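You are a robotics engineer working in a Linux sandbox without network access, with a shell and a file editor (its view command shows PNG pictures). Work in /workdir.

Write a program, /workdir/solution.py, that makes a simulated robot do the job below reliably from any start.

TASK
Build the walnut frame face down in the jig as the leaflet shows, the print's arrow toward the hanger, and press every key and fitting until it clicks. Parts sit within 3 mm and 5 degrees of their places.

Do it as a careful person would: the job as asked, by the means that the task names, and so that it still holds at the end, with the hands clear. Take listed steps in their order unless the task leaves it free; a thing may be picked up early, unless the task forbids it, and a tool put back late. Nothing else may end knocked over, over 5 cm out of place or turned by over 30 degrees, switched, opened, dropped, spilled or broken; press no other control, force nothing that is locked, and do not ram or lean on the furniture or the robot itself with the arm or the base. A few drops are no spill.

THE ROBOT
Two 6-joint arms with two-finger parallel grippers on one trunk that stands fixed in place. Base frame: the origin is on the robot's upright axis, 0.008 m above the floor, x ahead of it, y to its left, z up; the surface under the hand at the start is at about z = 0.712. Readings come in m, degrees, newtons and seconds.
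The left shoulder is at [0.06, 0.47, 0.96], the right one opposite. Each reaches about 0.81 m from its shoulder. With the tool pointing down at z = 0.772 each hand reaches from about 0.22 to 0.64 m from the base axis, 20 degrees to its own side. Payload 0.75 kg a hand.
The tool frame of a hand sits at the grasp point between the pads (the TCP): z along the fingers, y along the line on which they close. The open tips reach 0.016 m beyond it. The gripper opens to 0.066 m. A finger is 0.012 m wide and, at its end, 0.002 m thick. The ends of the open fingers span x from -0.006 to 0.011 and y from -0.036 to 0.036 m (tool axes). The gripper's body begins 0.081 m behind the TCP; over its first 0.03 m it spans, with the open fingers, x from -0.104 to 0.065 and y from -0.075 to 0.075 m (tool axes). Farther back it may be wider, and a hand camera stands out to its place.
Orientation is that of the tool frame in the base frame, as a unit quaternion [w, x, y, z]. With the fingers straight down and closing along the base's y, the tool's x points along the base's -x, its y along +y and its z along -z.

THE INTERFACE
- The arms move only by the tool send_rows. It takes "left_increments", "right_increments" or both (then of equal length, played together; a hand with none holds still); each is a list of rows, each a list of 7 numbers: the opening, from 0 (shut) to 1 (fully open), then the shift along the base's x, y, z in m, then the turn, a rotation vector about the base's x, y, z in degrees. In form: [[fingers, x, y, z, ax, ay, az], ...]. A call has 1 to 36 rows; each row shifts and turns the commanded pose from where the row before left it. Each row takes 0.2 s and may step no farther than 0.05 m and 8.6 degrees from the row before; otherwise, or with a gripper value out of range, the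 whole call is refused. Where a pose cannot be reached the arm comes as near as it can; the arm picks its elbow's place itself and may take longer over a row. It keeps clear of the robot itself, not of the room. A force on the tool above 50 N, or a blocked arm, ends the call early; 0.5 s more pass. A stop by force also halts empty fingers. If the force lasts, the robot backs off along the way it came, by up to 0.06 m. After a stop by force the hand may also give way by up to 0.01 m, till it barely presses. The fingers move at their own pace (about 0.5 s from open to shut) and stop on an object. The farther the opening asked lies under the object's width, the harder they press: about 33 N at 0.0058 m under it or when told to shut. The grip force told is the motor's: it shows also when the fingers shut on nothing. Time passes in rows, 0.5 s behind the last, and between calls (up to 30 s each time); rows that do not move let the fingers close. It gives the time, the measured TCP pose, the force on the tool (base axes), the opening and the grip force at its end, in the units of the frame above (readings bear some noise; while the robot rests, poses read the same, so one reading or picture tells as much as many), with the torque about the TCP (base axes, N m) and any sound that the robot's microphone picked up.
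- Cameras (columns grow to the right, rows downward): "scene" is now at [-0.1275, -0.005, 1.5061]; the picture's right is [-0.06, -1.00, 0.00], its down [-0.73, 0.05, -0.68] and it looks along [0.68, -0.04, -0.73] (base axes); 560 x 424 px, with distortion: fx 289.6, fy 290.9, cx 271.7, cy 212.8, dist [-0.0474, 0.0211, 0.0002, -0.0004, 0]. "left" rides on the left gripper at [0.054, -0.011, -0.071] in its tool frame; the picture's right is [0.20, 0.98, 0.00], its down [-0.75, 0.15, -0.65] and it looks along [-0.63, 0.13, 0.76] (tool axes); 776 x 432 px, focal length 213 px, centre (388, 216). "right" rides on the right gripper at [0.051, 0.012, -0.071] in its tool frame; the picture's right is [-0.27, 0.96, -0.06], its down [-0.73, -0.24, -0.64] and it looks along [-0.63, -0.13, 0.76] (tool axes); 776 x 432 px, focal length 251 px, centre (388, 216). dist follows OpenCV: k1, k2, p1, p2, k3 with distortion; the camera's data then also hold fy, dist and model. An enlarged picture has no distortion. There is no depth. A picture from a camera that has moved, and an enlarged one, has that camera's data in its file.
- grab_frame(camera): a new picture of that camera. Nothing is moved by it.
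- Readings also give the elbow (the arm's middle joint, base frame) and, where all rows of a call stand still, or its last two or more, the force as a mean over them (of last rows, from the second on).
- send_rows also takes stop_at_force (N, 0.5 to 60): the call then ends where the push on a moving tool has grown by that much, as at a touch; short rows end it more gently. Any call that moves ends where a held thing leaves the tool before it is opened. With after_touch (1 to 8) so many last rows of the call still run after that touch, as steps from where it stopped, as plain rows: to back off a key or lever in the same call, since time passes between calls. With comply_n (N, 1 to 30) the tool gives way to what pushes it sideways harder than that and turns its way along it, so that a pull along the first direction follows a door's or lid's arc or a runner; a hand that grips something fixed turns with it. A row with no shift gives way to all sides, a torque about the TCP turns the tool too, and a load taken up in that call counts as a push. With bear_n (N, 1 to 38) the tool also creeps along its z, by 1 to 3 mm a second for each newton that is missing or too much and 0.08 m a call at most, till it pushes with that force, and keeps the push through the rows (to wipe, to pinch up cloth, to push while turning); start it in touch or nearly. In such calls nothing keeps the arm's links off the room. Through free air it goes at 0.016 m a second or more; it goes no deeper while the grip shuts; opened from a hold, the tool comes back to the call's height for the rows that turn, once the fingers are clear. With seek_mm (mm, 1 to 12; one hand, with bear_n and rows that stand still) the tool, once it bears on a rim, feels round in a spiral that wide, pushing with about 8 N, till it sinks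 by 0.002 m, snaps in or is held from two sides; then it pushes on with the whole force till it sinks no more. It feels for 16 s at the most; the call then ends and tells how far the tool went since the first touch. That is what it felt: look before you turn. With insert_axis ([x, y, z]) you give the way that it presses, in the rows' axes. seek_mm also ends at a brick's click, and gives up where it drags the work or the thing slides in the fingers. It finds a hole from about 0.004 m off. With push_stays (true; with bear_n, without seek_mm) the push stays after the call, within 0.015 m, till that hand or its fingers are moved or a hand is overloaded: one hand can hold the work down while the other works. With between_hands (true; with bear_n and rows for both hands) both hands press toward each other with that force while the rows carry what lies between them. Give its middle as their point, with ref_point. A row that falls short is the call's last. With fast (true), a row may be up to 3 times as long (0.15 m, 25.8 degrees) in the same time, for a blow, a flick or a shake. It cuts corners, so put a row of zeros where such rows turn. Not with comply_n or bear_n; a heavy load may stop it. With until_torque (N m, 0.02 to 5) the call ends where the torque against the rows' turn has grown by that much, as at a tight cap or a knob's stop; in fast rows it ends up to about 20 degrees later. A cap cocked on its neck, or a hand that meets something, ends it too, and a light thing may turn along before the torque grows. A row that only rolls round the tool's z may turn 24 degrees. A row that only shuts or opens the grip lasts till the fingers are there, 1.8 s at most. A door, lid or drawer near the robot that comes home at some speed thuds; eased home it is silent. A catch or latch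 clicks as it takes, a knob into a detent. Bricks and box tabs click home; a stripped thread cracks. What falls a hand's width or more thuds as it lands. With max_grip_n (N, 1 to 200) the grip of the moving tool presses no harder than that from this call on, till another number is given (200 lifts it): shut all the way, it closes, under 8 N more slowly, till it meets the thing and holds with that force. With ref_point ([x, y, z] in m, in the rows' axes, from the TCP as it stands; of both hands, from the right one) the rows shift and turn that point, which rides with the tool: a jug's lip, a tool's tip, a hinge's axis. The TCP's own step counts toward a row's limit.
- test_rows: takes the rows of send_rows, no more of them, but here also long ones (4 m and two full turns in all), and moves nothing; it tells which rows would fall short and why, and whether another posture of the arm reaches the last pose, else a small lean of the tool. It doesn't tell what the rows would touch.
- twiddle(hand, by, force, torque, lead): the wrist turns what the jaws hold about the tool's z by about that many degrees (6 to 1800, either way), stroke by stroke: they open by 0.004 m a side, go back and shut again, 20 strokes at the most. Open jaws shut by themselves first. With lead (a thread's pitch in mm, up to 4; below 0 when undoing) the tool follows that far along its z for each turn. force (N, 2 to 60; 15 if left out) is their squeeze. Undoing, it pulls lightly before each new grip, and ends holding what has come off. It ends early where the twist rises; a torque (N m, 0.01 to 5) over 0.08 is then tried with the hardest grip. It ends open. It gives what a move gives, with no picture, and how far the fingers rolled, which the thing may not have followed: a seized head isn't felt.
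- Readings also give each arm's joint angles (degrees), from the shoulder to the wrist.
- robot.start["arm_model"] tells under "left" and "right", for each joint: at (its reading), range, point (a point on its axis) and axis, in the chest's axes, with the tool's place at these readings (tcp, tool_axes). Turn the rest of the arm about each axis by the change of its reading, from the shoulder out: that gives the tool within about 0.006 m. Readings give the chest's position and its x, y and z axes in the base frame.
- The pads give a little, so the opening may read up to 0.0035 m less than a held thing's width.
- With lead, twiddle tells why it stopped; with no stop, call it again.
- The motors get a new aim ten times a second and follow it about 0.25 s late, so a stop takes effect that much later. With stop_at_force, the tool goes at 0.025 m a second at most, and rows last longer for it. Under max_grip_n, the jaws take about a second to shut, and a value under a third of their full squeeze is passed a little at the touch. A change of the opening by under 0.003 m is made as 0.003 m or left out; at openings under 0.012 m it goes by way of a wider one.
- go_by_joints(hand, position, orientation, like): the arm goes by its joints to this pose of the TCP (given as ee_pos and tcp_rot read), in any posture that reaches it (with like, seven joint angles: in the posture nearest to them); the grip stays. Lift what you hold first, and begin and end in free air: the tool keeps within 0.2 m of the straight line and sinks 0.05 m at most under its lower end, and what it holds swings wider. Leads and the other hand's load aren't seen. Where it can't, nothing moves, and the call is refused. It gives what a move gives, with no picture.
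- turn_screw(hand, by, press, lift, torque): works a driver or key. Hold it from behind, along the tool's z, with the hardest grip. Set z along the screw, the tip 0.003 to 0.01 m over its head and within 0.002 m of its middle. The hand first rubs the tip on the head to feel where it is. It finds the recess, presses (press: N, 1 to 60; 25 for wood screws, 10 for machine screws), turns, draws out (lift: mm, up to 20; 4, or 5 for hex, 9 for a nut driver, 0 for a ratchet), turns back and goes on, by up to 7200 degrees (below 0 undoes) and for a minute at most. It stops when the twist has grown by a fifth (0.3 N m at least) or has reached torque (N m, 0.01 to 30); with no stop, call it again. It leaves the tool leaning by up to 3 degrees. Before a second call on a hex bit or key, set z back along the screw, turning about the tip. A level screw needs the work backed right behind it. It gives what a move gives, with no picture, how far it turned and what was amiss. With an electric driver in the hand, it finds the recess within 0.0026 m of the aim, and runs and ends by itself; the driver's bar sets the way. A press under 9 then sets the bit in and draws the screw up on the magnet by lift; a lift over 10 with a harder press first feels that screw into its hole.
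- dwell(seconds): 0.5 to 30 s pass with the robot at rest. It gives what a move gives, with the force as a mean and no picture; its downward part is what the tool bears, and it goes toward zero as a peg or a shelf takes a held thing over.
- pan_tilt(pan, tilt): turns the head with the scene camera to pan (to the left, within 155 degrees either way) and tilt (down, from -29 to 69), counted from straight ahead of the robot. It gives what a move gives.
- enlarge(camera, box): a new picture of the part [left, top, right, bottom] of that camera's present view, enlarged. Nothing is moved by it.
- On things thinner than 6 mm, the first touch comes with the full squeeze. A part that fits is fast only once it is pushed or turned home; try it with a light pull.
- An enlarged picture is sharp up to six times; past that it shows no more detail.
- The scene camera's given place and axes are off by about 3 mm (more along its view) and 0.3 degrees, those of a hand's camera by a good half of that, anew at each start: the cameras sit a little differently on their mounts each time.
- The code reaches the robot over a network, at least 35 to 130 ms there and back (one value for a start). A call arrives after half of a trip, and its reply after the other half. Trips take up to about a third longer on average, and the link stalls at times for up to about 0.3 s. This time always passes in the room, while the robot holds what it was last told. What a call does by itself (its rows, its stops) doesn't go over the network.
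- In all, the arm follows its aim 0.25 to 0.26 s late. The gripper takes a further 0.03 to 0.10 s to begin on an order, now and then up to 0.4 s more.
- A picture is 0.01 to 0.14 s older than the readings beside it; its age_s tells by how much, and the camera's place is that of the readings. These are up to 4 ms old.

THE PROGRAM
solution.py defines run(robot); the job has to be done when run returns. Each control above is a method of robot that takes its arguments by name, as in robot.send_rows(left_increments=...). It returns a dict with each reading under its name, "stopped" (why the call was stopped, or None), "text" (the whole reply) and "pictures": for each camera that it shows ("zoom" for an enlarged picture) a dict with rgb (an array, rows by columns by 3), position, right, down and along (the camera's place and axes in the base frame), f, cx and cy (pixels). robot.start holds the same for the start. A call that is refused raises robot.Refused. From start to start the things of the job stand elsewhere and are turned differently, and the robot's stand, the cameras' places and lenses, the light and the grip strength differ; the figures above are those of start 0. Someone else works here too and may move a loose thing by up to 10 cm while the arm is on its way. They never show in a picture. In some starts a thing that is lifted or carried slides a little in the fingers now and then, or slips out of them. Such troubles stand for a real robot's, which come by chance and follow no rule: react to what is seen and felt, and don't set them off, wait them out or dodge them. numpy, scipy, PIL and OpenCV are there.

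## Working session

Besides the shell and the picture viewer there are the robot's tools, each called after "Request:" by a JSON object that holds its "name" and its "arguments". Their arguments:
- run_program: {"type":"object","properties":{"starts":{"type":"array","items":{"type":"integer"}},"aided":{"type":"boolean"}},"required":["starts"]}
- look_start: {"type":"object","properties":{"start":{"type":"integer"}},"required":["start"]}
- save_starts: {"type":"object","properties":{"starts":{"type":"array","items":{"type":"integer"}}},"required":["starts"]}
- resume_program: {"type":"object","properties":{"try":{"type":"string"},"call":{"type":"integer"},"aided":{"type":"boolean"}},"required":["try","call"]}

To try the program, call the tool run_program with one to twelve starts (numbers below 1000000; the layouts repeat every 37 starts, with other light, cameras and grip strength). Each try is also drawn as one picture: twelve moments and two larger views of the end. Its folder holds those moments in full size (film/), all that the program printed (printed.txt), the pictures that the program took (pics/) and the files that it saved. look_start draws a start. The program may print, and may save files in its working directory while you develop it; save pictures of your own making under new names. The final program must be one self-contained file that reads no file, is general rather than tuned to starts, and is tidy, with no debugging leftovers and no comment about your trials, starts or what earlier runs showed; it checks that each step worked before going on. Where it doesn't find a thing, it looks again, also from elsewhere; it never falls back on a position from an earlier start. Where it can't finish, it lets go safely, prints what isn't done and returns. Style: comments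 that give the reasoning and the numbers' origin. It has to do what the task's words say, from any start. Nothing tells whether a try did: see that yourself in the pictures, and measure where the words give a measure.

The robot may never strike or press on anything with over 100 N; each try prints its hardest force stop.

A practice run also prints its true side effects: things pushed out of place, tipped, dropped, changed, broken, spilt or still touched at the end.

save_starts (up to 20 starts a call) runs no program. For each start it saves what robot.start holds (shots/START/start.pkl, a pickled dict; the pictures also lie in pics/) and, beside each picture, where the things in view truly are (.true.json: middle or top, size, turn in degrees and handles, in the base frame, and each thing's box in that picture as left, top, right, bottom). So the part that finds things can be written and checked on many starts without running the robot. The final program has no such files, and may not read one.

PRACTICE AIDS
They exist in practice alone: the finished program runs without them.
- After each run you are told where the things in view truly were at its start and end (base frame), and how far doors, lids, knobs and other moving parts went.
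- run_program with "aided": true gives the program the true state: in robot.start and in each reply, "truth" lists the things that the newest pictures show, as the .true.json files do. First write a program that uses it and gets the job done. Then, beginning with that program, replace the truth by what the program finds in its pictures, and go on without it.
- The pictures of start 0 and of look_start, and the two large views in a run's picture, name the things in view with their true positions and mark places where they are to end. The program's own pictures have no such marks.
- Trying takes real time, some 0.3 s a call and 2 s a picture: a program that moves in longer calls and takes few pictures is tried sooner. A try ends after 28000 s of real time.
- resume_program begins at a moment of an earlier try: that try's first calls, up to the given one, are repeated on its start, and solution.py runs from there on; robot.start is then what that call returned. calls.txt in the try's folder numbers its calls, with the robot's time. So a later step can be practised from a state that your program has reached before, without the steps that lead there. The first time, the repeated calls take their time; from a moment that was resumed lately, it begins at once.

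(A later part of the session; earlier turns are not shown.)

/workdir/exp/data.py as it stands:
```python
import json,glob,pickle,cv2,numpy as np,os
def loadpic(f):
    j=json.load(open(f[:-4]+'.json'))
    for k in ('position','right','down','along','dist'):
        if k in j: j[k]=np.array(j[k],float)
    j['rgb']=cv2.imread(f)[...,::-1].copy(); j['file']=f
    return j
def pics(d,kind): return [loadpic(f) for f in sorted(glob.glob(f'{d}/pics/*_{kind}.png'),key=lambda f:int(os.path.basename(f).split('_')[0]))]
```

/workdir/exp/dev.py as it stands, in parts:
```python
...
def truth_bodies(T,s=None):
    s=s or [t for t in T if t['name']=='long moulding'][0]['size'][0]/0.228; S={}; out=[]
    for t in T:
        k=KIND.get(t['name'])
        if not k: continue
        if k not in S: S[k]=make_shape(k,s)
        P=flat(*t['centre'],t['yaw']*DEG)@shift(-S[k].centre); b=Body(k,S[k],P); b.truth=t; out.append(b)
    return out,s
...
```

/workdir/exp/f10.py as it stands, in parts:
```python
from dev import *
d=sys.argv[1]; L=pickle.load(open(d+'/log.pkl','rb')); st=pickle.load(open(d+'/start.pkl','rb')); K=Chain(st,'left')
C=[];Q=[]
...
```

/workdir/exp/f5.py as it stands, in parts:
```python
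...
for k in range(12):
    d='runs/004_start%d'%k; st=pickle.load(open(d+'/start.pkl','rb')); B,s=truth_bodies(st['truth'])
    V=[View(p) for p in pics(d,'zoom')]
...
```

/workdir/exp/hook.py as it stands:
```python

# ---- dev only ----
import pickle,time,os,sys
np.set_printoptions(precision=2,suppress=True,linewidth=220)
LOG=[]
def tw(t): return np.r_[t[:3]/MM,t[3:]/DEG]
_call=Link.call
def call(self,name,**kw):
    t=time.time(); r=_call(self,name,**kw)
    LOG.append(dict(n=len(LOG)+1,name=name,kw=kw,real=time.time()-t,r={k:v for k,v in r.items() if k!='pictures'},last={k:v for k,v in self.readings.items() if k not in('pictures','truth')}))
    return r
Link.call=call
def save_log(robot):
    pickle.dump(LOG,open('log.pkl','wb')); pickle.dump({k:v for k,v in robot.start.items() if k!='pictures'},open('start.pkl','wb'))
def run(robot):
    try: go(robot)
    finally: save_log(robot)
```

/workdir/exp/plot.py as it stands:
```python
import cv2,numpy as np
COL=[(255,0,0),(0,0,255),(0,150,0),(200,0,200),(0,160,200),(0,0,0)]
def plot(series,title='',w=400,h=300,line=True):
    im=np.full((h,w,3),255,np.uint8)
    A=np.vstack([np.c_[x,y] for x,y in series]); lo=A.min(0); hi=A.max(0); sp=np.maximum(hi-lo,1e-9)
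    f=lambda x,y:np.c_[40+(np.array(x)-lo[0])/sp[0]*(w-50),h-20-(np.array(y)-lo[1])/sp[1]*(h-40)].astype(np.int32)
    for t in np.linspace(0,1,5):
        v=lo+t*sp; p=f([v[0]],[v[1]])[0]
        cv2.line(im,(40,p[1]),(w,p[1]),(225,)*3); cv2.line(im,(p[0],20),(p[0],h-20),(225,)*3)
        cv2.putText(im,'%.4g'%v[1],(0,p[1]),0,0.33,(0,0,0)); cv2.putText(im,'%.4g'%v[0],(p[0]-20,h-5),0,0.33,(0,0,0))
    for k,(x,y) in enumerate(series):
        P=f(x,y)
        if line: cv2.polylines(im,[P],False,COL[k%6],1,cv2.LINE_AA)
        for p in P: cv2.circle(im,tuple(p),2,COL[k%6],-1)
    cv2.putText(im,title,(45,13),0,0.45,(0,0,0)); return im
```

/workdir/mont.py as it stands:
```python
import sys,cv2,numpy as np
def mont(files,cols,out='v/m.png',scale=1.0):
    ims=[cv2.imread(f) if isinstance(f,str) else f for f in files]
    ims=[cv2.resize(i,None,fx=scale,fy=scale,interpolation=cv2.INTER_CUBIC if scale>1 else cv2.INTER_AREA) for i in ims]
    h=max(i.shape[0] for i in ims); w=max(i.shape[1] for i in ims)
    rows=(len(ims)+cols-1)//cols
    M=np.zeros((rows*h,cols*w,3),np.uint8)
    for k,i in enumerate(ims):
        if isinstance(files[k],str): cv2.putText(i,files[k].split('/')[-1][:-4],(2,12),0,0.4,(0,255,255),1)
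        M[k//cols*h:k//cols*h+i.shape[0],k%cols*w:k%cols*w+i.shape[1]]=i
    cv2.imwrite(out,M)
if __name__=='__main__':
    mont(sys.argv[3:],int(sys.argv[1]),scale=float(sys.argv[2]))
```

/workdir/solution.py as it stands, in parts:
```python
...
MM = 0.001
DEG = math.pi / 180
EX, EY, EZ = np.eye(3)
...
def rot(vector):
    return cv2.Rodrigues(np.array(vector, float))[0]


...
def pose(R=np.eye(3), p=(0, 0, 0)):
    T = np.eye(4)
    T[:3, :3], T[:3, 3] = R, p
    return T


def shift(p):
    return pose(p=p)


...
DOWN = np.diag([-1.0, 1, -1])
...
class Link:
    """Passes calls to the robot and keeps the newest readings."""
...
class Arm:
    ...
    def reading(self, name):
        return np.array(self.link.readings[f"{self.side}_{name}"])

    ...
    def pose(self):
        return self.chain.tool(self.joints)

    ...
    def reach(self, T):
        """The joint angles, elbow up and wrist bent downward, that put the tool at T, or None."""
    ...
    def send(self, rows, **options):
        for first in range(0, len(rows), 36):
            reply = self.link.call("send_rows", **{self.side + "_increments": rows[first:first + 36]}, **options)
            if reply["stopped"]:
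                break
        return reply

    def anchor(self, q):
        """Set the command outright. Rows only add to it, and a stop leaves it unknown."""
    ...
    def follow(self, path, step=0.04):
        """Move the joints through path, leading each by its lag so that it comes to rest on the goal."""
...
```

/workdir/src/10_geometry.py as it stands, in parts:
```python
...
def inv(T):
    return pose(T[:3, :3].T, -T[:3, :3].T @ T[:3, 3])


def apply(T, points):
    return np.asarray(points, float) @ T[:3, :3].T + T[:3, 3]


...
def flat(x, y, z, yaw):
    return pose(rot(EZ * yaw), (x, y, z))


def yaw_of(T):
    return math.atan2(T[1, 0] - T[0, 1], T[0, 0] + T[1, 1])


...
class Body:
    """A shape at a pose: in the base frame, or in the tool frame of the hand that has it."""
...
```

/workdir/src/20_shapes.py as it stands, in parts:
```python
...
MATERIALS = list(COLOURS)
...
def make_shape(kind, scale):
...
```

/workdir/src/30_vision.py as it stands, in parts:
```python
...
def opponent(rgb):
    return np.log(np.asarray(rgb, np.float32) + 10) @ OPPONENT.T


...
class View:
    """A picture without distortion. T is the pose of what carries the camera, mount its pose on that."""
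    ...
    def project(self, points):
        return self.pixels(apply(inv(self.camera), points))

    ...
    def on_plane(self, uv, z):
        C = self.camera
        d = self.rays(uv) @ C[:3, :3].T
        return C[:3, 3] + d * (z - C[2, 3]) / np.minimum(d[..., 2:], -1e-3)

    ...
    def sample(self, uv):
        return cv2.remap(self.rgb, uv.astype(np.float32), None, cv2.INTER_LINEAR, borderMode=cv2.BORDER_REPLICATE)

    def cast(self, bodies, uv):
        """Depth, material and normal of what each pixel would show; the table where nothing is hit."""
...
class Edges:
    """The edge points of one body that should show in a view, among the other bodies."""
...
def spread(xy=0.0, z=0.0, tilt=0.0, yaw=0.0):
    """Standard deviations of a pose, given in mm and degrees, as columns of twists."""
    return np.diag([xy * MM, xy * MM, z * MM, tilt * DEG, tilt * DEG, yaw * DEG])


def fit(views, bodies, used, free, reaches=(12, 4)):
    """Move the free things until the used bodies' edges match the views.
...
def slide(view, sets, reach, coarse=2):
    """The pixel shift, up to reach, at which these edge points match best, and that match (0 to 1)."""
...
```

```bash
cd /workdir; head -32 runs/003_start0/printed.txt | cut -c1-200 | sed 's/ g 0.0[0-9]* [0-9.]*//'
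```

```text
2  t 3.7 pos [418.    2.7 823.7] err [-2.   2.7  3.7] [-0.1  0.2  0. ] F [-6.7, 9.5, 0.1] q [52.5, 60.6, 0.0, 35.5, 0.2, 83.9, 52.4]
3 still t 4.5 pos [419.    1.4 822.9] err [-1.   1.4  2.9] [-0.3  0.1  0. ] F [-0.6, -0.6, 1.2] q [52.5, 60.9, 0.0, 35.0, 0.3, 83.9, 52.4]
4 still t 5.4 pos [419.    1.4 822.9] err [-1.   1.4  2.9] [-0.3  0.1  0. ] F [0.0, 0.9, 0.3] q [52.5, 60.9, 0.0, 35.0, 0.3, 83.9, 52.4]
5 still t 6.3 pos [419.    1.4 822.9] err [-1.   1.4  2.9] [-0.3  0.1  0. ] F [-0.6, 0.3, 1.5] q [52.5, 60.9, 0.0, 35.0, 0.3, 83.9, 52.4]
6 dwell t 10.0 pos [419.    1.4 822.9] err [-1.   1.4  2.9] [-0.3  0.1  0. ] F [-0.3, 0.4, 0.5] q [52.5, 60.9, 0.0, 35.0, 0.3, 83.9, 52.4]
7 0+1 t 10.8 pos [419.    1.5 822.9] err [-2.   1.5  2.9] [-0.3  0.1  0. ] F [-4.0, 4.6, 0.2] q [52.5, 60.9, 0.0, 35.0, 0.3, 83.9, 52.4]
8 0+1 t 11.7 pos [419.9   1.6 822.5] err [-2.1  1.6  2.5] [-0.3  0.   0. ] F [-7.2, 9.7, -0.4] q [52.4, 61.1, 0.0, 34.8, 0.3, 83.9, 52.4]
9 0+1 t 12.6 pos [419.9   1.7 822.5] err [-3.1  1.7  2.5] [-0.3  0.   0. ] F [-6.4, 9.0, -0.6] q [52.4, 61.1, 0.0, 34.8, 0.3, 83.9, 52.4]
10 0+1 t 13.5 pos [420.7   1.4 823.3] err [-3.3  1.4  3.3] [-0.5  0.   0.1] F [-7.1, 9.3, -0.1] q [52.3, 61.3, 0.0, 34.3, 0.3, 84.2, 52.3]
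11 0+1 t 14.4 pos [421.7   1.3 822.8] err [-3.3  1.3  2.8] [-0.5  0.   0.1] F [-7.6, 10.2, 0.4] q [52.3, 61.6, 0.0, 33.6, 0.3, 84.4, 52.3]
12 0+1 t 15.3 pos [422.8   1.9 822.6] err [-3.2  1.9  2.6] [-0.5  0.   0.1] F [-8.8, 10.6, -0.1] q [52.1, 61.7, 0.0, 33.5, 0.3, 84.5, 52.1]
13 0+1 t 16.2 pos [423.7   1.7 822.4] err [-3.3  1.7  2.4] [-0.5  0.   0. ] F [-8.2, 9.3, -1.0] q [52.1, 62.2, 0.0, 32.7, 0.3, 84.9, 52.1]
14 0+1 t 17.1 pos [424.4   1.5 822.4] err [-3.6  1.5  2.4] [-0.3  0.   0. ] F [-8.7, 9.9, -0.1] q [52.0, 62.6, 0.0, 31.7, 0.3, 85.4, 52.0]
15 0-1 t 17.9 pos [424.4   1.5 822.4] err [-2.6  1.5  2.4] [-0.3  0.   0. ] F [-0.3, 0.1, 0.8] q [52.0, 62.6, 0.0, 31.7, 0.3, 85.4, 52.0]
16 0-1 t 18.8 pos [424.2   1.7 820.9] err [-1.8  1.7  0.9] [-0.2  0.1  0. ] F [3.2, -4.0, 2.0] q [52.0, 62.7, 0.0, 32.0, 0.3, 85.3, 52.0]
17 0-1 t 19.9 pos [423.1   3.6 815.5] err [-1.9  3.6 -4.5] [0.1 0.5 0. ] F [5.4, -6.0, 1.1] q [52.0, 62.7, 0.0, 33.0, 0.3, 84.7, 52.0]
18 0-1 t 20.7 pos [422.4   4.2 813.1] err [-1.6  4.2 -6.9] [0.2 0.5 0. ] F [5.8, -7.3, 0.4] q [52.0, 62.7, 0.0, 33.4, 0.3, 84.5, 52.0]
19 0-1 t 21.7 pos [421.6   4.3 811.8] err [-1.4  4.3 -8.2] [0.3 0.6 0. ] F [5.5, -8.1, 0.0] q [52.1, 62.7, 0.0, 33.7, 0.3, 84.3, 52.0]
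20 0-1 t 22.6 pos [419.9   5.1 809.1] err [ -2.1   5.1 -10.9] [ 0.7  0.8 -0.1] F [6.9, -8.9, -0.7] q [52.2, 62.7, 0.0, 34.2, 0.3, 84.2, 52.0]
21 0-1 t 23.5 pos [417.7   6.3 804. ] err [ -3.3   6.3 -16. ] [ 1.   1.1 -0.1] F [8.3, -9.7, -2.4] q [52.3, 62.7, 0.0, 35.2, 0.3, 83.6, 52.1]
22 0-1 t 24.4 pos [417.1   6.4 802.5] err [ -2.9   6.4 -17.5] [1.1 1.  0. ] F [8.5, -9.5, -1.1] q [52.3, 62.7, 0.0, 35.5, 0.3, 83.4, 52.2]
23 1+1 t 25.3 pos [416.2   7.9 800.8] err [ -3.8   6.9 -19.2] [1.3 1.1 0. ] F [8.6, -11.0, -2.0] q [52.3, 62.2, 0.0, 36.9, 0.3, 82.7, 52.2]
24 1+1 t 26.3 pos [415.4   8.6 801.6] err [ -4.6   6.6 -18.4] [1.3 1.1 0. ] F [7.3, -9.9, -0.7] q [52.3, 61.7, 0.0, 37.7, 0.3, 82.4, 52.2]
25 1+1 t 27.2 pos [415.2   9.  801.1] err [ -4.8   6.  -18.9] [1.4 1.3 0. ] F [8.1, -11.3, -1.6] q [52.3, 61.6, 0.0, 37.9, 0.3, 82.3, 52.2]
26 1+1 t 28.1 pos [415.2   9.  801.1] err [ -4.8   5.  -18.9] [1.4 1.3 0. ] F [6.3, -7.7, -1.4] q [52.3, 61.6, 0.0, 37.9, 0.3, 82.3, 52.2]
27 1+1 t 28.9 pos [414.4   9.9 801.7] err [ -5.6   4.9 -18.3] [1.1 1.3 0. ] F [8.4, -10.3, -1.1] q [52.3, 61.1, 0.0, 38.8, 0.3, 81.9, 52.2]
28 1+1 t 29.8 pos [414.5  10.3 801.1] err [ -5.5   4.3 -18.9] [1.1 1.3 0. ] F [8.1, -10.2, -2.2] q [52.3, 60.9, 0.0, 39.2, 0.3, 81.6, 52.2]
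29 1+1 t 30.6 pos [413.5  12.1 802.8] err [ -6.5   5.1 -17.2] [1.1 1.3 0. ] F [8.2, -10.6, -1.5] q [52.3, 60.0, 0.0, 40.7, 0.3, 80.9, 52.2]
30 1+1 t 31.5 pos [414.3  13.4 801.7] err [ -5.7   5.4 -18.3] [1.1 1.3 0.1] F [7.8, -11.6, -1.9] q [52.1, 60.0, 0.0, 41.0, 0.3, 80.7, 52.1]
31 1-1 t 32.4 pos [414.1  13.7 801.8] err [ -5.9   6.7 -18.2] [1.1 1.3 0.1] F [-0.5, 2.6, -2.4] q [52.1, 59.9, 0.0, 41.3, 0.3, 80.7, 52.1]
32 1-1 t 33.2 pos [415.   12.7 803.8] err [ -5.    6.7 -16.2] [1.1 1.1 0.1] F [-3.0, 3.3, -1.9] q [52.1, 59.8, 0.0, 40.8, 0.3, 80.9, 52.1]
33 1-1 t 34.1 pos [415.7  11.6 806.7] err [ -4.3   6.6 -13.3] [0.8 0.9 0.1] F [-3.5, 4.6, -1.6] q [52.1, 59.8, 0.0, 40.3, 0.3, 81.1, 52.1]
```

```bash
cd /workdir; cat > exp/e7.py <<'E'
def go(robot):
    L=Link(robot); A=[Arm(L,s) for s in('left','right')]; rng=np.random.default_rng(0)
    for a in A: a.anchor(a.reach(pose(DOWN,(0.24,0.6*a.sign,1.0))))
    a=A[0]; z0=0.72; S={}
    X,lean=(0.5,0.03),20
    az=math.atan2(X[1]-.47,X[0]-.06); Z=rot(EZ*az); R=Z@rot(-EY*lean*DEG)@rot(EZ*170*DEG)@DOWN
    T0=pose(R,(*X,z0+0.12))
    def rec(k): S.setdefault(k,[]).append(np.r_[Z.T@(a.pose[:3,3]-T0[:3,3])/MM,Z.T@a.reading('force')])
    def step(*ds): a.send([[1,*(Z@np.array(d)*MM).tolist(),0,0,0] for d in ds])
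    a.follow([a.reach(shift(EZ*0.05)@T0),a.reach(T0)]); step([0,3,-3])
    for i in range(12): step([0,0.001,0]); rec('tiny')
    for i in range(30): step([0,0.1,0]); rec('tang .1')
    for i in range(30): step([0,0,-0.15]); rec('down .15')
    for i in range(30): step([0.1,0,-0.1]); rec('out .1 down .1')
    for i in range(16): step([0,0,-1.5]); rec('down 1.5')
    for i in range(16): step([0,-10,0],[0,10,0]); rec('tang +-10')
    for i in range(12): step(*[[0,-2,0]]*5,*[[0,2,0]]*5); rec('tang +-10 slow')
    for i in range(12): step(*[[0,40,0]]*3,*[[0,-40,0]]*3,[0,-5,0],[0,0,0],[0,0,0],[0,0,0],[0,3,0],[0,2,0]); rec('tang +-120')
    pickle.dump(S,open('S.pkl','wb'))
    print(L.call('test_rows',left_increments=[[1,0.001,0,0,0,0,0]])['text'])
E
cat src/*.py exp/hook.py exp/e7.py > solution.py
```

```text
(no output)
```

Request:
{"name": "run_program", "arguments": {"starts": [1], "aided": true}}

```text
start 1: the program ran to its end; ended at 183 s after 163 calls; force stops 0; side effects: none; picture: runs/009_start1/film.png
truly, at the start (base frame, m): long moulding middle [0.472, 0.298, 0.738], turned -177.0 degrees; short moulding middle [0.422, 0.165, 0.738], turned -177.0 degrees; long moulding middle [0.456, 0.228, 0.738], turned 2.0 degrees; short moulding middle [0.418, 0.375, 0.738], turned 175.0 degrees; acrylic pane middle [0.527, -0.335, 0.793], turned -86.0 degrees; window mount middle [0.566, -0.332, 0.793], turned -86.0 degrees; red pickup print middle [0.605, -0.329, 0.793], turned -86.0 degrees; studded backing board middle [0.641, -0.326, 0.793], turned -86.0 degrees; dovetail key middle [0.325, -0.132, 0.729], turned -165.0 degrees; retaining button middle [0.496, -0.356, 0.728], turned 33.0 degrees; dovetail key middle [0.339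, -0.373, 0.729], turned -15.0 degrees; retaining button middle [0.301, -0.222, 0.728], turned 140.0 degrees; dovetail key middle [0.331, 0.088, 0.729], turned -74.0 degrees; retaining button middle [0.335, -0.01, 0.728], turned 87.0 degrees; retaining button middle [0.569, -0.206, 0.728], turned 74.0 degrees; sawtooth hanger middle [0.371, -0.047, 0.728], turned 148.0 degrees
truly, at the end (base frame, m): long moulding middle [0.472, 0.298, 0.738], turned -177.0 degrees; short moulding middle [0.422, 0.165, 0.738], turned -177.0 degrees; long moulding middle [0.456, 0.228, 0.738], turned 2.0 degrees; short moulding middle [0.418, 0.375, 0.738], turned 175.0 degrees; acrylic pane middle [0.527, -0.335, 0.793], turned -86.0 degrees; window mount middle [0.566, -0.332, 0.793], turned -86.0 degrees; red pickup print middle [0.605, -0.329, 0.793], turned -86.0 degrees; studded backing board middle [0.641, -0.326, 0.793], turned -86.0 degrees; retaining button middle [0.496, -0.356, 0.728], turned 33.0 degrees; dovetail key middle [0.339, -0.373, 0.729], turned -15.0 degrees; retaining button middle [0.301, -0.222, 0.728], turned 140.0 degrees; dovetail key middle [0.331, 0.088, 0.729], turned -74.0 degrees; retaining button middle [0.335, -0.01, 0.728], turned 87.0 degrees; retaining button middle [0.569, -0.206, 0.728], turned 74.0 degrees; sawtooth hanger middle [0.371, -0.047, 0.728], turned 148.0 degrees; wall buffer middle [0.363, -0.251, 0.729], turned 61.0 degrees
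every row is in reach
```

```bash
cd /workdir; python3 - <<'E'
import sys; sys.path.insert(0,'/workdir/exp')
from dev import *
S=pickle.load(open('runs/009_start1/S.pkl','rb'))
mont([plot([(np.arange(len(v)),np.array(v)[:,j]-v[0][j]) for j in range(3 if k!='down 1.5' else 2)],k+' (blue rad, red tang, green z)',w=450,h=330) for k,v in S.items()],4)
E
```

```text
(no output)
```

View /workdir/v/m.png

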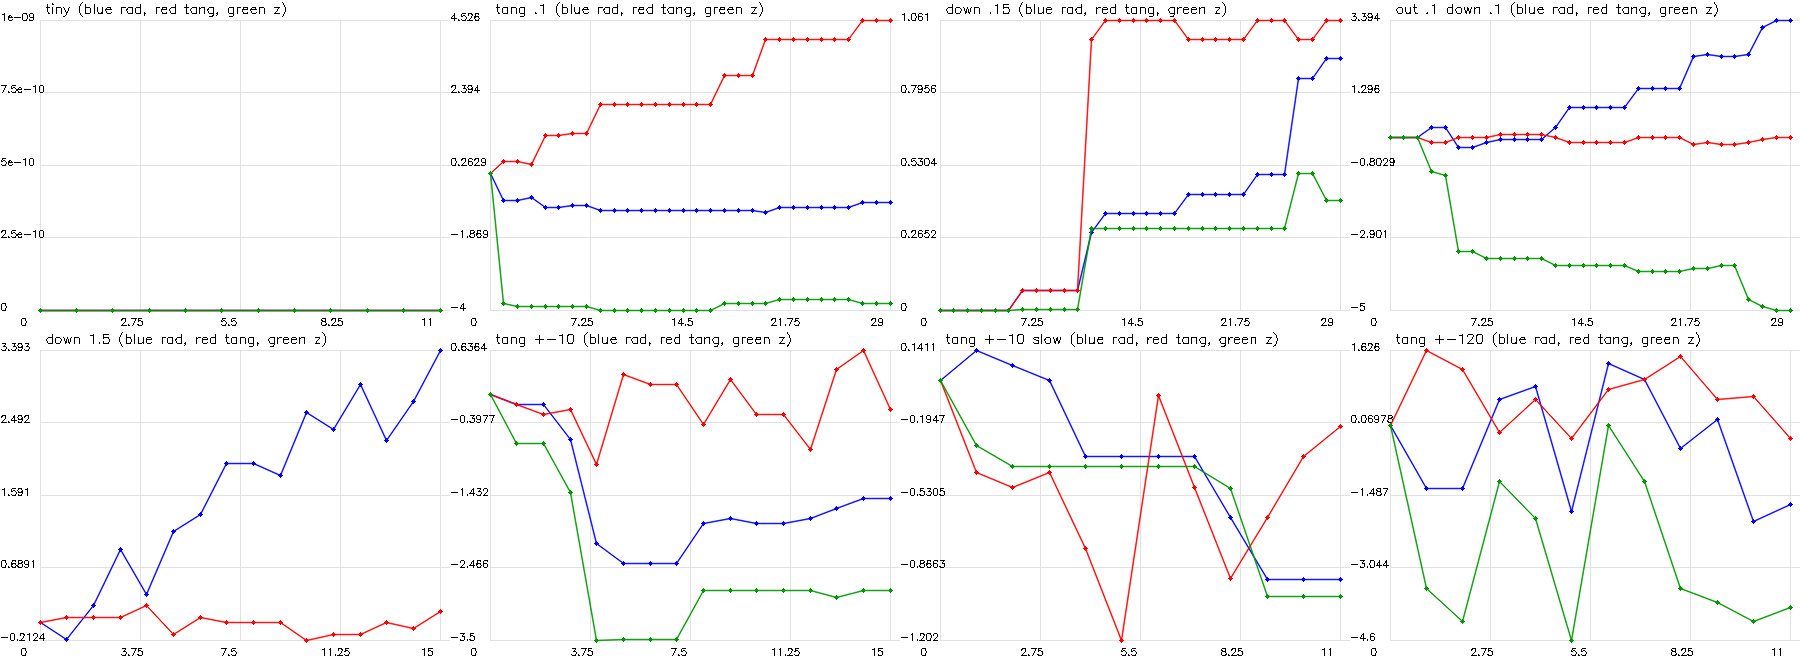

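```bash
cd /workdir
cat >> src/30_vision.py <<'E'


def stitched(pictures):
    """One view from enlarged tiles that were taken from one place."""
    f = pictures[0]["f"]
    corners = np.array([(np.array(c) - (p["cx"], p["cy"])) * f / p["f"]
                        for p in pictures for c in ((0, 0), p["rgb"].shape[1::-1])])
    origin, size = corners.min(0), tuple(np.ptp(corners, axis=0).astype(int).tolist())
    rgb = np.zeros((size[1], size[0], 3), np.uint8)
    for p in pictures:
        k = f / p["f"]
        M = np.c_[k * np.eye(2), k * (0.5 - np.array([p["cx"], p["cy"]])) - origin - 0.5]
        covered = cv2.warpAffine(np.ones(p["rgb"].shape[:2], np.uint8), M, size, flags=cv2.INTER_NEAREST) > 0
        rgb[covered] = cv2.warpAffine(p["rgb"], M, size, flags=cv2.INTER_CUBIC, borderMode=cv2.BORDER_REPLICATE)[covered]
    return View(dict(pictures[0], rgb=rgb, cx=-origin[0], cy=-origin[1]))
E
cat > exp/f11.py <<'E'
from dev import *
ims=[]
for k in range(12):
    d='runs/004_start%d'%k; st=pickle.load(open(d+'/start.pkl','rb')); B,s=truth_bodies(st['truth']); T=st['truth']
    v=stitched(pics(d,'zoom')); fit([v],B,[b for b in B if b.kind!='key'],[([v],spread(4,4,.4,.4))],(20,10,4))
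    pane=[t for t in T if 'pane' in t['name']][0]; z0=B[0].T[2,3]; bk=[t for t in T if 'backing' in t['name']][0]
    jig=Body('jig',make_shape('jig',s),flat(pane['centre'][0],pane['centre'][1]+0.3,z0+0.018*s,(pane['yaw']+90)*DEG)); B.append(jig)
    m,sc=slide(v,[Edges(v,jig,[jig],6)],80); jig.T[:3,3]=v.on_plane(v.project(jig.T[:3,3])+m,jig.T[2,3]); fit([v],B,[jig],[([jig],spread(10,0,0,3))],(25,12,4))
    uv=np.mgrid[0:v.size[0]:3,0:v.size[1]:3].reshape(2,-1).T; _,mat,n=v.cast(B,uv); o=opponent(v.rgb[uv[:,1],uv[:,0]]); o[:,0]/=.36
    print(k,' '.join('%s %4.2f %5.2f %5.2f |'%(m[:3],*np.median(o[mat==MATERIALS.index(m)],0)) for m in('table','ply','steel','walnut','brass','black')),(apply(inv(jig.T),pane['centre'])*1e3).round(),(apply(inv(jig.T),bk['centre'])*1e3).round(),round(s,3))
    if k in(0,1,2,5,8,10):
        c=v.project(np.array(pane['centre'])+[0.05,0,-0.01]).astype(int); ims.append(cv2.resize(np.pad((255*(v.rgb[...,::-1]/255)**.7).astype(np.uint8),((100,100),(0,0),(0,0)))[c[1]-70:c[1]+270,c[0]-200:c[0]+200],None,fx=1.5,fy=1.5,interpolation=cv2.INTER_CUBIC))
mont(ims,3)
E
python3 exp/f11.py
```

```text
0 tab 4.58 -0.03  0.04 | ply 4.90  0.22  0.46 | ste 4.97  0.04  0.04 | wal 4.27  0.31  0.41 | bra 4.31  0.22  1.10 | bla 3.94  0.04  0.04 | [  -5. -300.   57.] [ 118. -300.   58.] 1.053
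1 tab 4.67 -0.19 -0.07 | ply 5.03  0.15  0.32 | ste 5.06 -0.10 -0.08 | wal 4.40  0.26  0.22 | bra 4.52  0.21  0.99 | bla 3.89 -0.10 -0.09 | [  -1. -300.   53.] [ 113. -300.   53.] 0.974
2 tab 4.70 -0.14 -0.01 | ply 4.93  0.13  0.40 | ste 5.01 -0.07 -0.03 | wal 4.30  0.24  0.32 | bra 4.50  0.14  1.13 | bla 3.88 -0.07 -0.04 | [   1. -300.   51.] [ 112. -300.   51.] 0.947
3 tab 4.80 -0.12 -0.02 | ply 5.08  0.15  0.28 | ste 5.12 -0.03 -0.01 | wal 4.46  0.22  0.22 | bra 4.77  0.17  0.71 | bla 3.96 -0.05 -0.02 | [  -2. -300.   54.] [ 116. -300.   54.] 1.0
4 tab 4.81 -0.22 -0.00 | ply 4.99  0.08  0.30 | ste 5.05 -0.11 -0.07 | wal 4.37  0.17  0.24 | bra 4.34  0.10  0.89 | bla 3.89 -0.11 -0.07 | [  -1. -300.   53.] [ 114. -300.   53.] 0.987
5 tab 4.82 -0.14 -0.03 | ply 4.89  0.14  0.29 | ste 4.96 -0.06 -0.10 | wal 4.28  0.21  0.21 | bra 4.55  0.15  0.85 | bla 3.89 -0.08 -0.09 | [   1. -300.   51.] [ 110. -300.   51.] 0.939
6 tab 4.71 -0.14 -0.05 | ply 5.08  0.11  0.33 | ste 5.12 -0.08 -0.05 | wal 4.44  0.21  0.26 | bra 4.49  0.14  0.98 | bla 4.00 -0.10 -0.06 | [  -5. -300.   57.] [ 118. -301.   57.] 1.057
7 tab 4.78 -0.26  0.02 | ply 5.00  0.06  0.30 | ste 5.03 -0.14 -0.03 | wal 4.37  0.16  0.23 | bra 4.46  0.09  0.77 | bla 3.85 -0.15 -0.04 | [  -2. -301.   55.] [ 116. -300.   55.] 1.004
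8 tab 4.77 -0.11 -0.09 | ply 5.05  0.13  0.27 | ste 5.10 -0.01 -0.10 | wal 4.41  0.21  0.23 | bra 4.42  0.11  0.87 | bla 3.95 -0.02 -0.12 | [  -6. -299.   58.] [ 120. -300.   58.] 1.075
9 tab 4.67 -0.08  0.06 | ply 4.91  0.19  0.43 | ste 4.96  0.03  0.01 | wal 4.29  0.28  0.38 | bra 4.36  0.17  1.04 | bla 3.83  0.01 -0.01 | [   2. -301.   50.] [ 112. -300.   50.] 0.939
10 tab 4.76 -0.16 -0.07 | ply 4.89  0.17  0.33 | ste 4.97 -0.03 -0.12 | wal 4.25  0.26  0.25 | bra 4.56  0.19  1.07 | bla 3.77 -0.05 -0.13 | [   3. -300.   50.] [ 112. -301.   50.] 0.93
11 tab 4.85 -0.13 -0.02 | ply 5.11  0.15  0.31 | ste 5.18 -0.02 -0.09 | wal 4.48  0.25  0.27 | bra 4.59  0.12  0.85 | bla 4.06 -0.02 -0.09 | [   2. -300.   50.] [ 112. -300.   50.] 0.939
```

View /workdir/v/m.png

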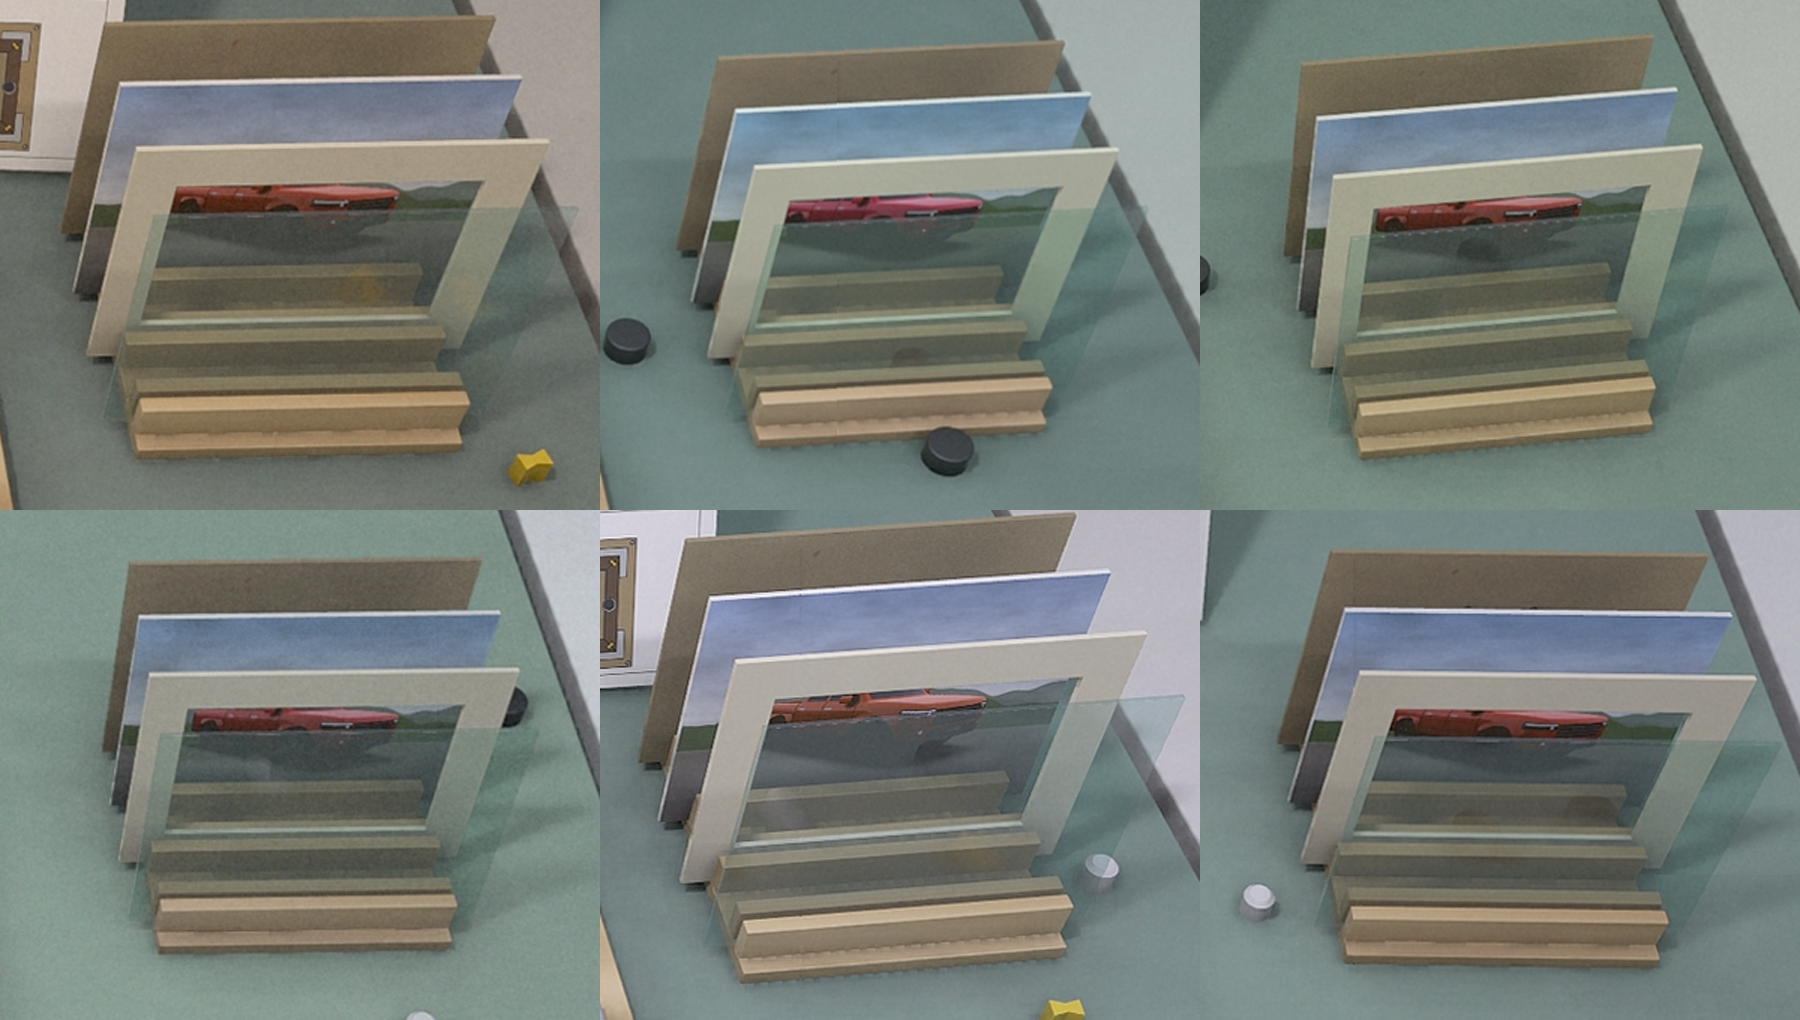

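```bash
cd /workdir
cat > exp/f12.py <<'E'
from dev import *
ims=[]; S={}
for k in range(12):
    d='runs/004_start%d'%k; st=pickle.load(open(d+'/start.pkl','rb')); B,s=truth_bodies(st['truth']); T=st['truth']
    v=stitched(pics(d,'zoom')); fit([v],B,[b for b in B if b.kind!='key'],[([v],spread(4,4,.4,.4))],(20,10,4))
    pane=[t for t in T if 'pane' in t['name']][0]; z0=B[0].T[2,3]
    jig=Body('jig',make_shape('jig',s),flat(pane['centre'][0],pane['centre'][1]+0.3,z0+0.018*s,(pane['yaw']+90)*DEG)); B.append(jig)
    m,sc=slide(v,[Edges(v,jig,[jig],6)],80); jig.T[:3,3]=v.on_plane(v.project(jig.T[:3,3])+m,jig.T[2,3]); fit([v],B,[jig],[([jig],spread(10,0,0,3))],(25,12,4))
    S[k]=dict(cam=v.T,jig=jig.T,s=s,z0=z0)
    gx,gy=np.mgrid[0.4:-0.35:-0.002,0.7:-0.6:-0.002]; X=apply(jig.T,np.dstack([gx,gy,0*gx-0.018*s]))
    im=(255*(v.sample(v.project(X))[...,::-1]/255)**.7).astype(np.uint8).copy(); im[::50,::5]=255; im[::5,::50]=255; ims.append(im)
    P=np.array([apply(inv(jig.T),b.middle) for b in B[4:-1]]); print(k,(jig.T[:2,3]*1e3).round(),round(yaw_of(jig.T)/DEG),' '.join('(%d,%d)'%tuple(p[:2]*1e3) for p in P))
pickle.dump(S,open('exp/jigs.pkl','wb'))
mont(ims[:6],3,'v/a.png'); a=cv2.imread('v/a.png'); b=cv2.resize((255*(v.rgb[...,::-1]/255)**.7).astype(np.uint8),None,fx=.6,fy=.6,interpolation=cv2.INTER_AREA); c=cv2.imread(sorted(glob.glob(d+'/pics/*scene.png'))[-1])
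o=np.zeros((750+480,1950,3),np.uint8); o[:750]=a; o[750:750+b.shape[0],:b.shape[1]]=b; o[750:750+424,1300:1860]=c; cv2.imwrite('v/m.png',o)
E
python3 exp/f12.py
```

```text
0 [484. -19.] 2 (-176,-122) (-36,298) (-110,-361) (-158,33) (-101,-413) (-42,-407) (-175,92) (-158,-207)
1 [506. -35.] 4 (-187,-83) (-33,-319) (-191,-324) (-218,-171) (-165,135) (-168,37) (50,-174) (-135,-1)
2 [464.  92.] 7 (-177,0) (-129,235) (-209,-154) (105,-164) (-93,-424) (-133,-95) (-173,95) (-117,-320)
3 [474. -57.] -5 (-144,11) (-91,-179) (-118,-307) (-175,348) (-172,-194) (-190,-390) (-181,0) (-171,193)
4 [504. -60.] 1 (-45,-363) (-170,-276) (-111,-344) (-148,-105) (-165,245) (-180,140) (-107,-160) (-115,-413)
5 [490.  61.] 1 (-162,132) (-155,-116) (-166,50) (-116,-152) (-175,-238) (-188,-56) (-102,-439) (-186,8)
6 [540.   7.] 5 (-155,-23) (53,448) (-185,47) (-164,199) (-66,-372) (-54,-184) (-120,-401) (-156,-219)
7 [477. -63.] 2 (-144,187) (-197,-123) (8,-169) (-171,432) (-213,73) (-73,-400) (-130,-236) (-104,-331)
8 [520. -61.] 6 (-168,-40) (-141,-371) (-197,-333) (-121,309) (-195,422) (-81,-230) (-69,-361) (-149,-176)
9 [529. -85.] 7 (-186,-18) (-71,-149) (-188,152) (-195,206) (39,-168) (-61,-399) (-132,-374) (-45,-208)
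10 [455. -55.] -1 (-79,-364) (-171,94) (-67,-305) (112,228) (-145,-320) (-136,-438) (-77,-178) (-215,360)
11 [460.  32.] -1 (-66,-198) (-127,-109) (-182,-25) (85,-165) (-150,-198) (-147,137) (-37,-160) (-133,-151)
```

View /workdir/v/m.png

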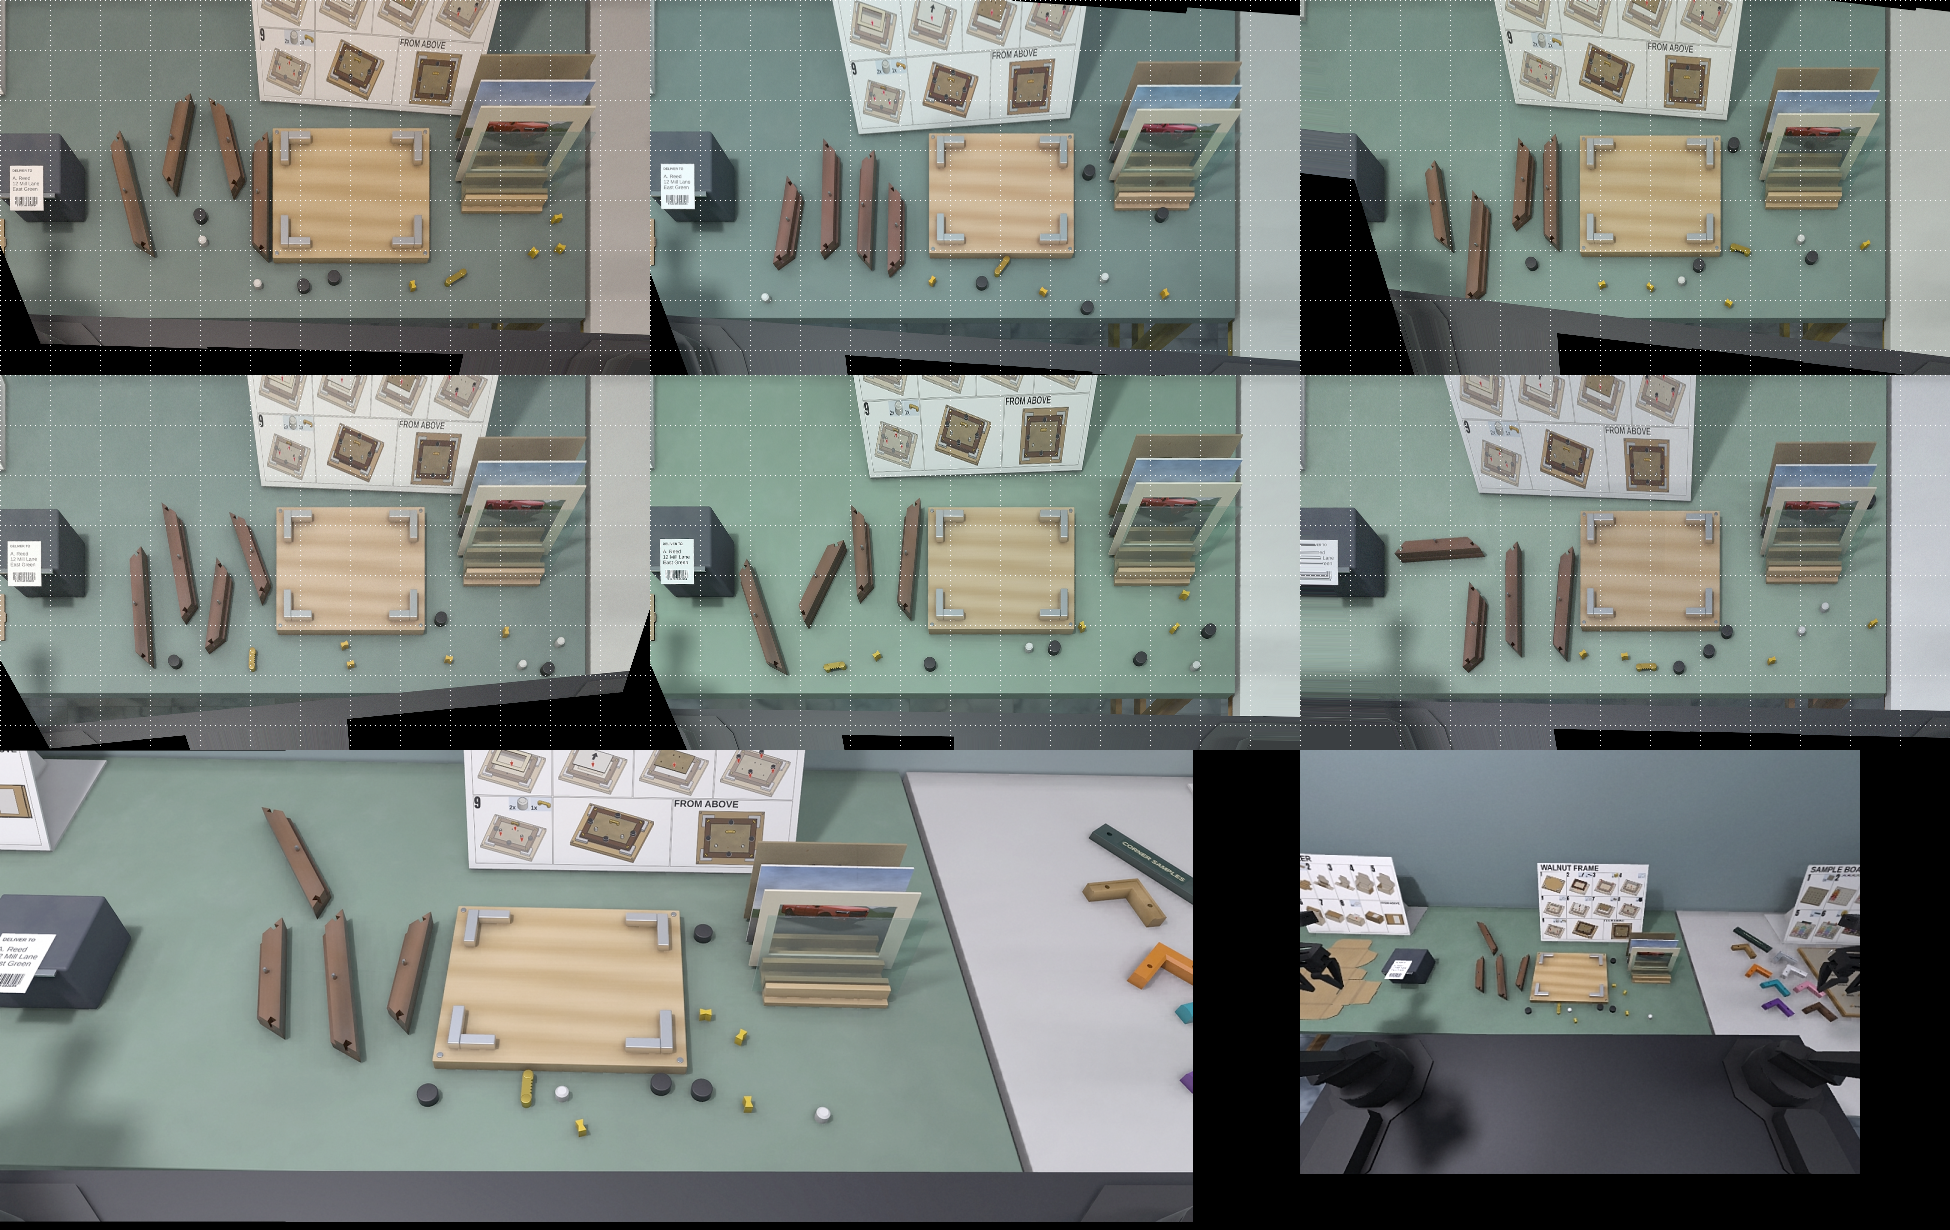

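Request:
{"name": "save_starts", "arguments": {"starts": [12,13,14,15,16,17,18,19,20,21,22,23,24,25,26]}}

```text
shots/12: start.pkl, pics/000_scene.true.json, pics/000_right.true.json, pics/000_left.true.json
shots/13: start.pkl, pics/000_scene.true.json, pics/000_right.true.json, pics/000_left.true.json
shots/14: start.pkl, pics/000_scene.true.json, pics/000_right.true.json, pics/000_left.true.json
shots/15: start.pkl, pics/000_scene.true.json, pics/000_right.true.json, pics/000_left.true.json
shots/16: start.pkl, pics/000_scene.true.json, pics/000_right.true.json, pics/000_left.true.json
shots/17: start.pkl, pics/000_scene.true.json, pics/000_right.true.json, pics/000_left.true.json
shots/18: start.pkl, pics/000_scene.true.json, pics/000_right.true.json, pics/000_left.true.json
shots/19: start.pkl, pics/000_scene.true.json, pics/000_right.true.json, pics/000_left.true.json
shots/20: start.pkl, pics/000_scene.true.json, pics/000_right.true.json, pics/000_left.true.json
shots/21: start.pkl, pics/000_scene.true.json, pics/000_right.true.json, pics/000_left.true.json
shots/22: start.pkl, pics/000_scene.true.json, pics/000_right.true.json, pics/000_left.true.json
shots/23: start.pkl, pics/000_scene.true.json, pics/000_right.true.json, pics/000_left.true.json
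shots/24: start.pkl, pics/000_scene.true.json, pics/000_right.true.json, pics/000_left.true.json
shots/25: start.pkl, pics/000_scene.true.json, pics/000_right.true.json, pics/000_left.true.json
shots/26: start.pkl, pics/000_scene.true.json, pics/000_right.true.json, pics/000_left.true.json
```

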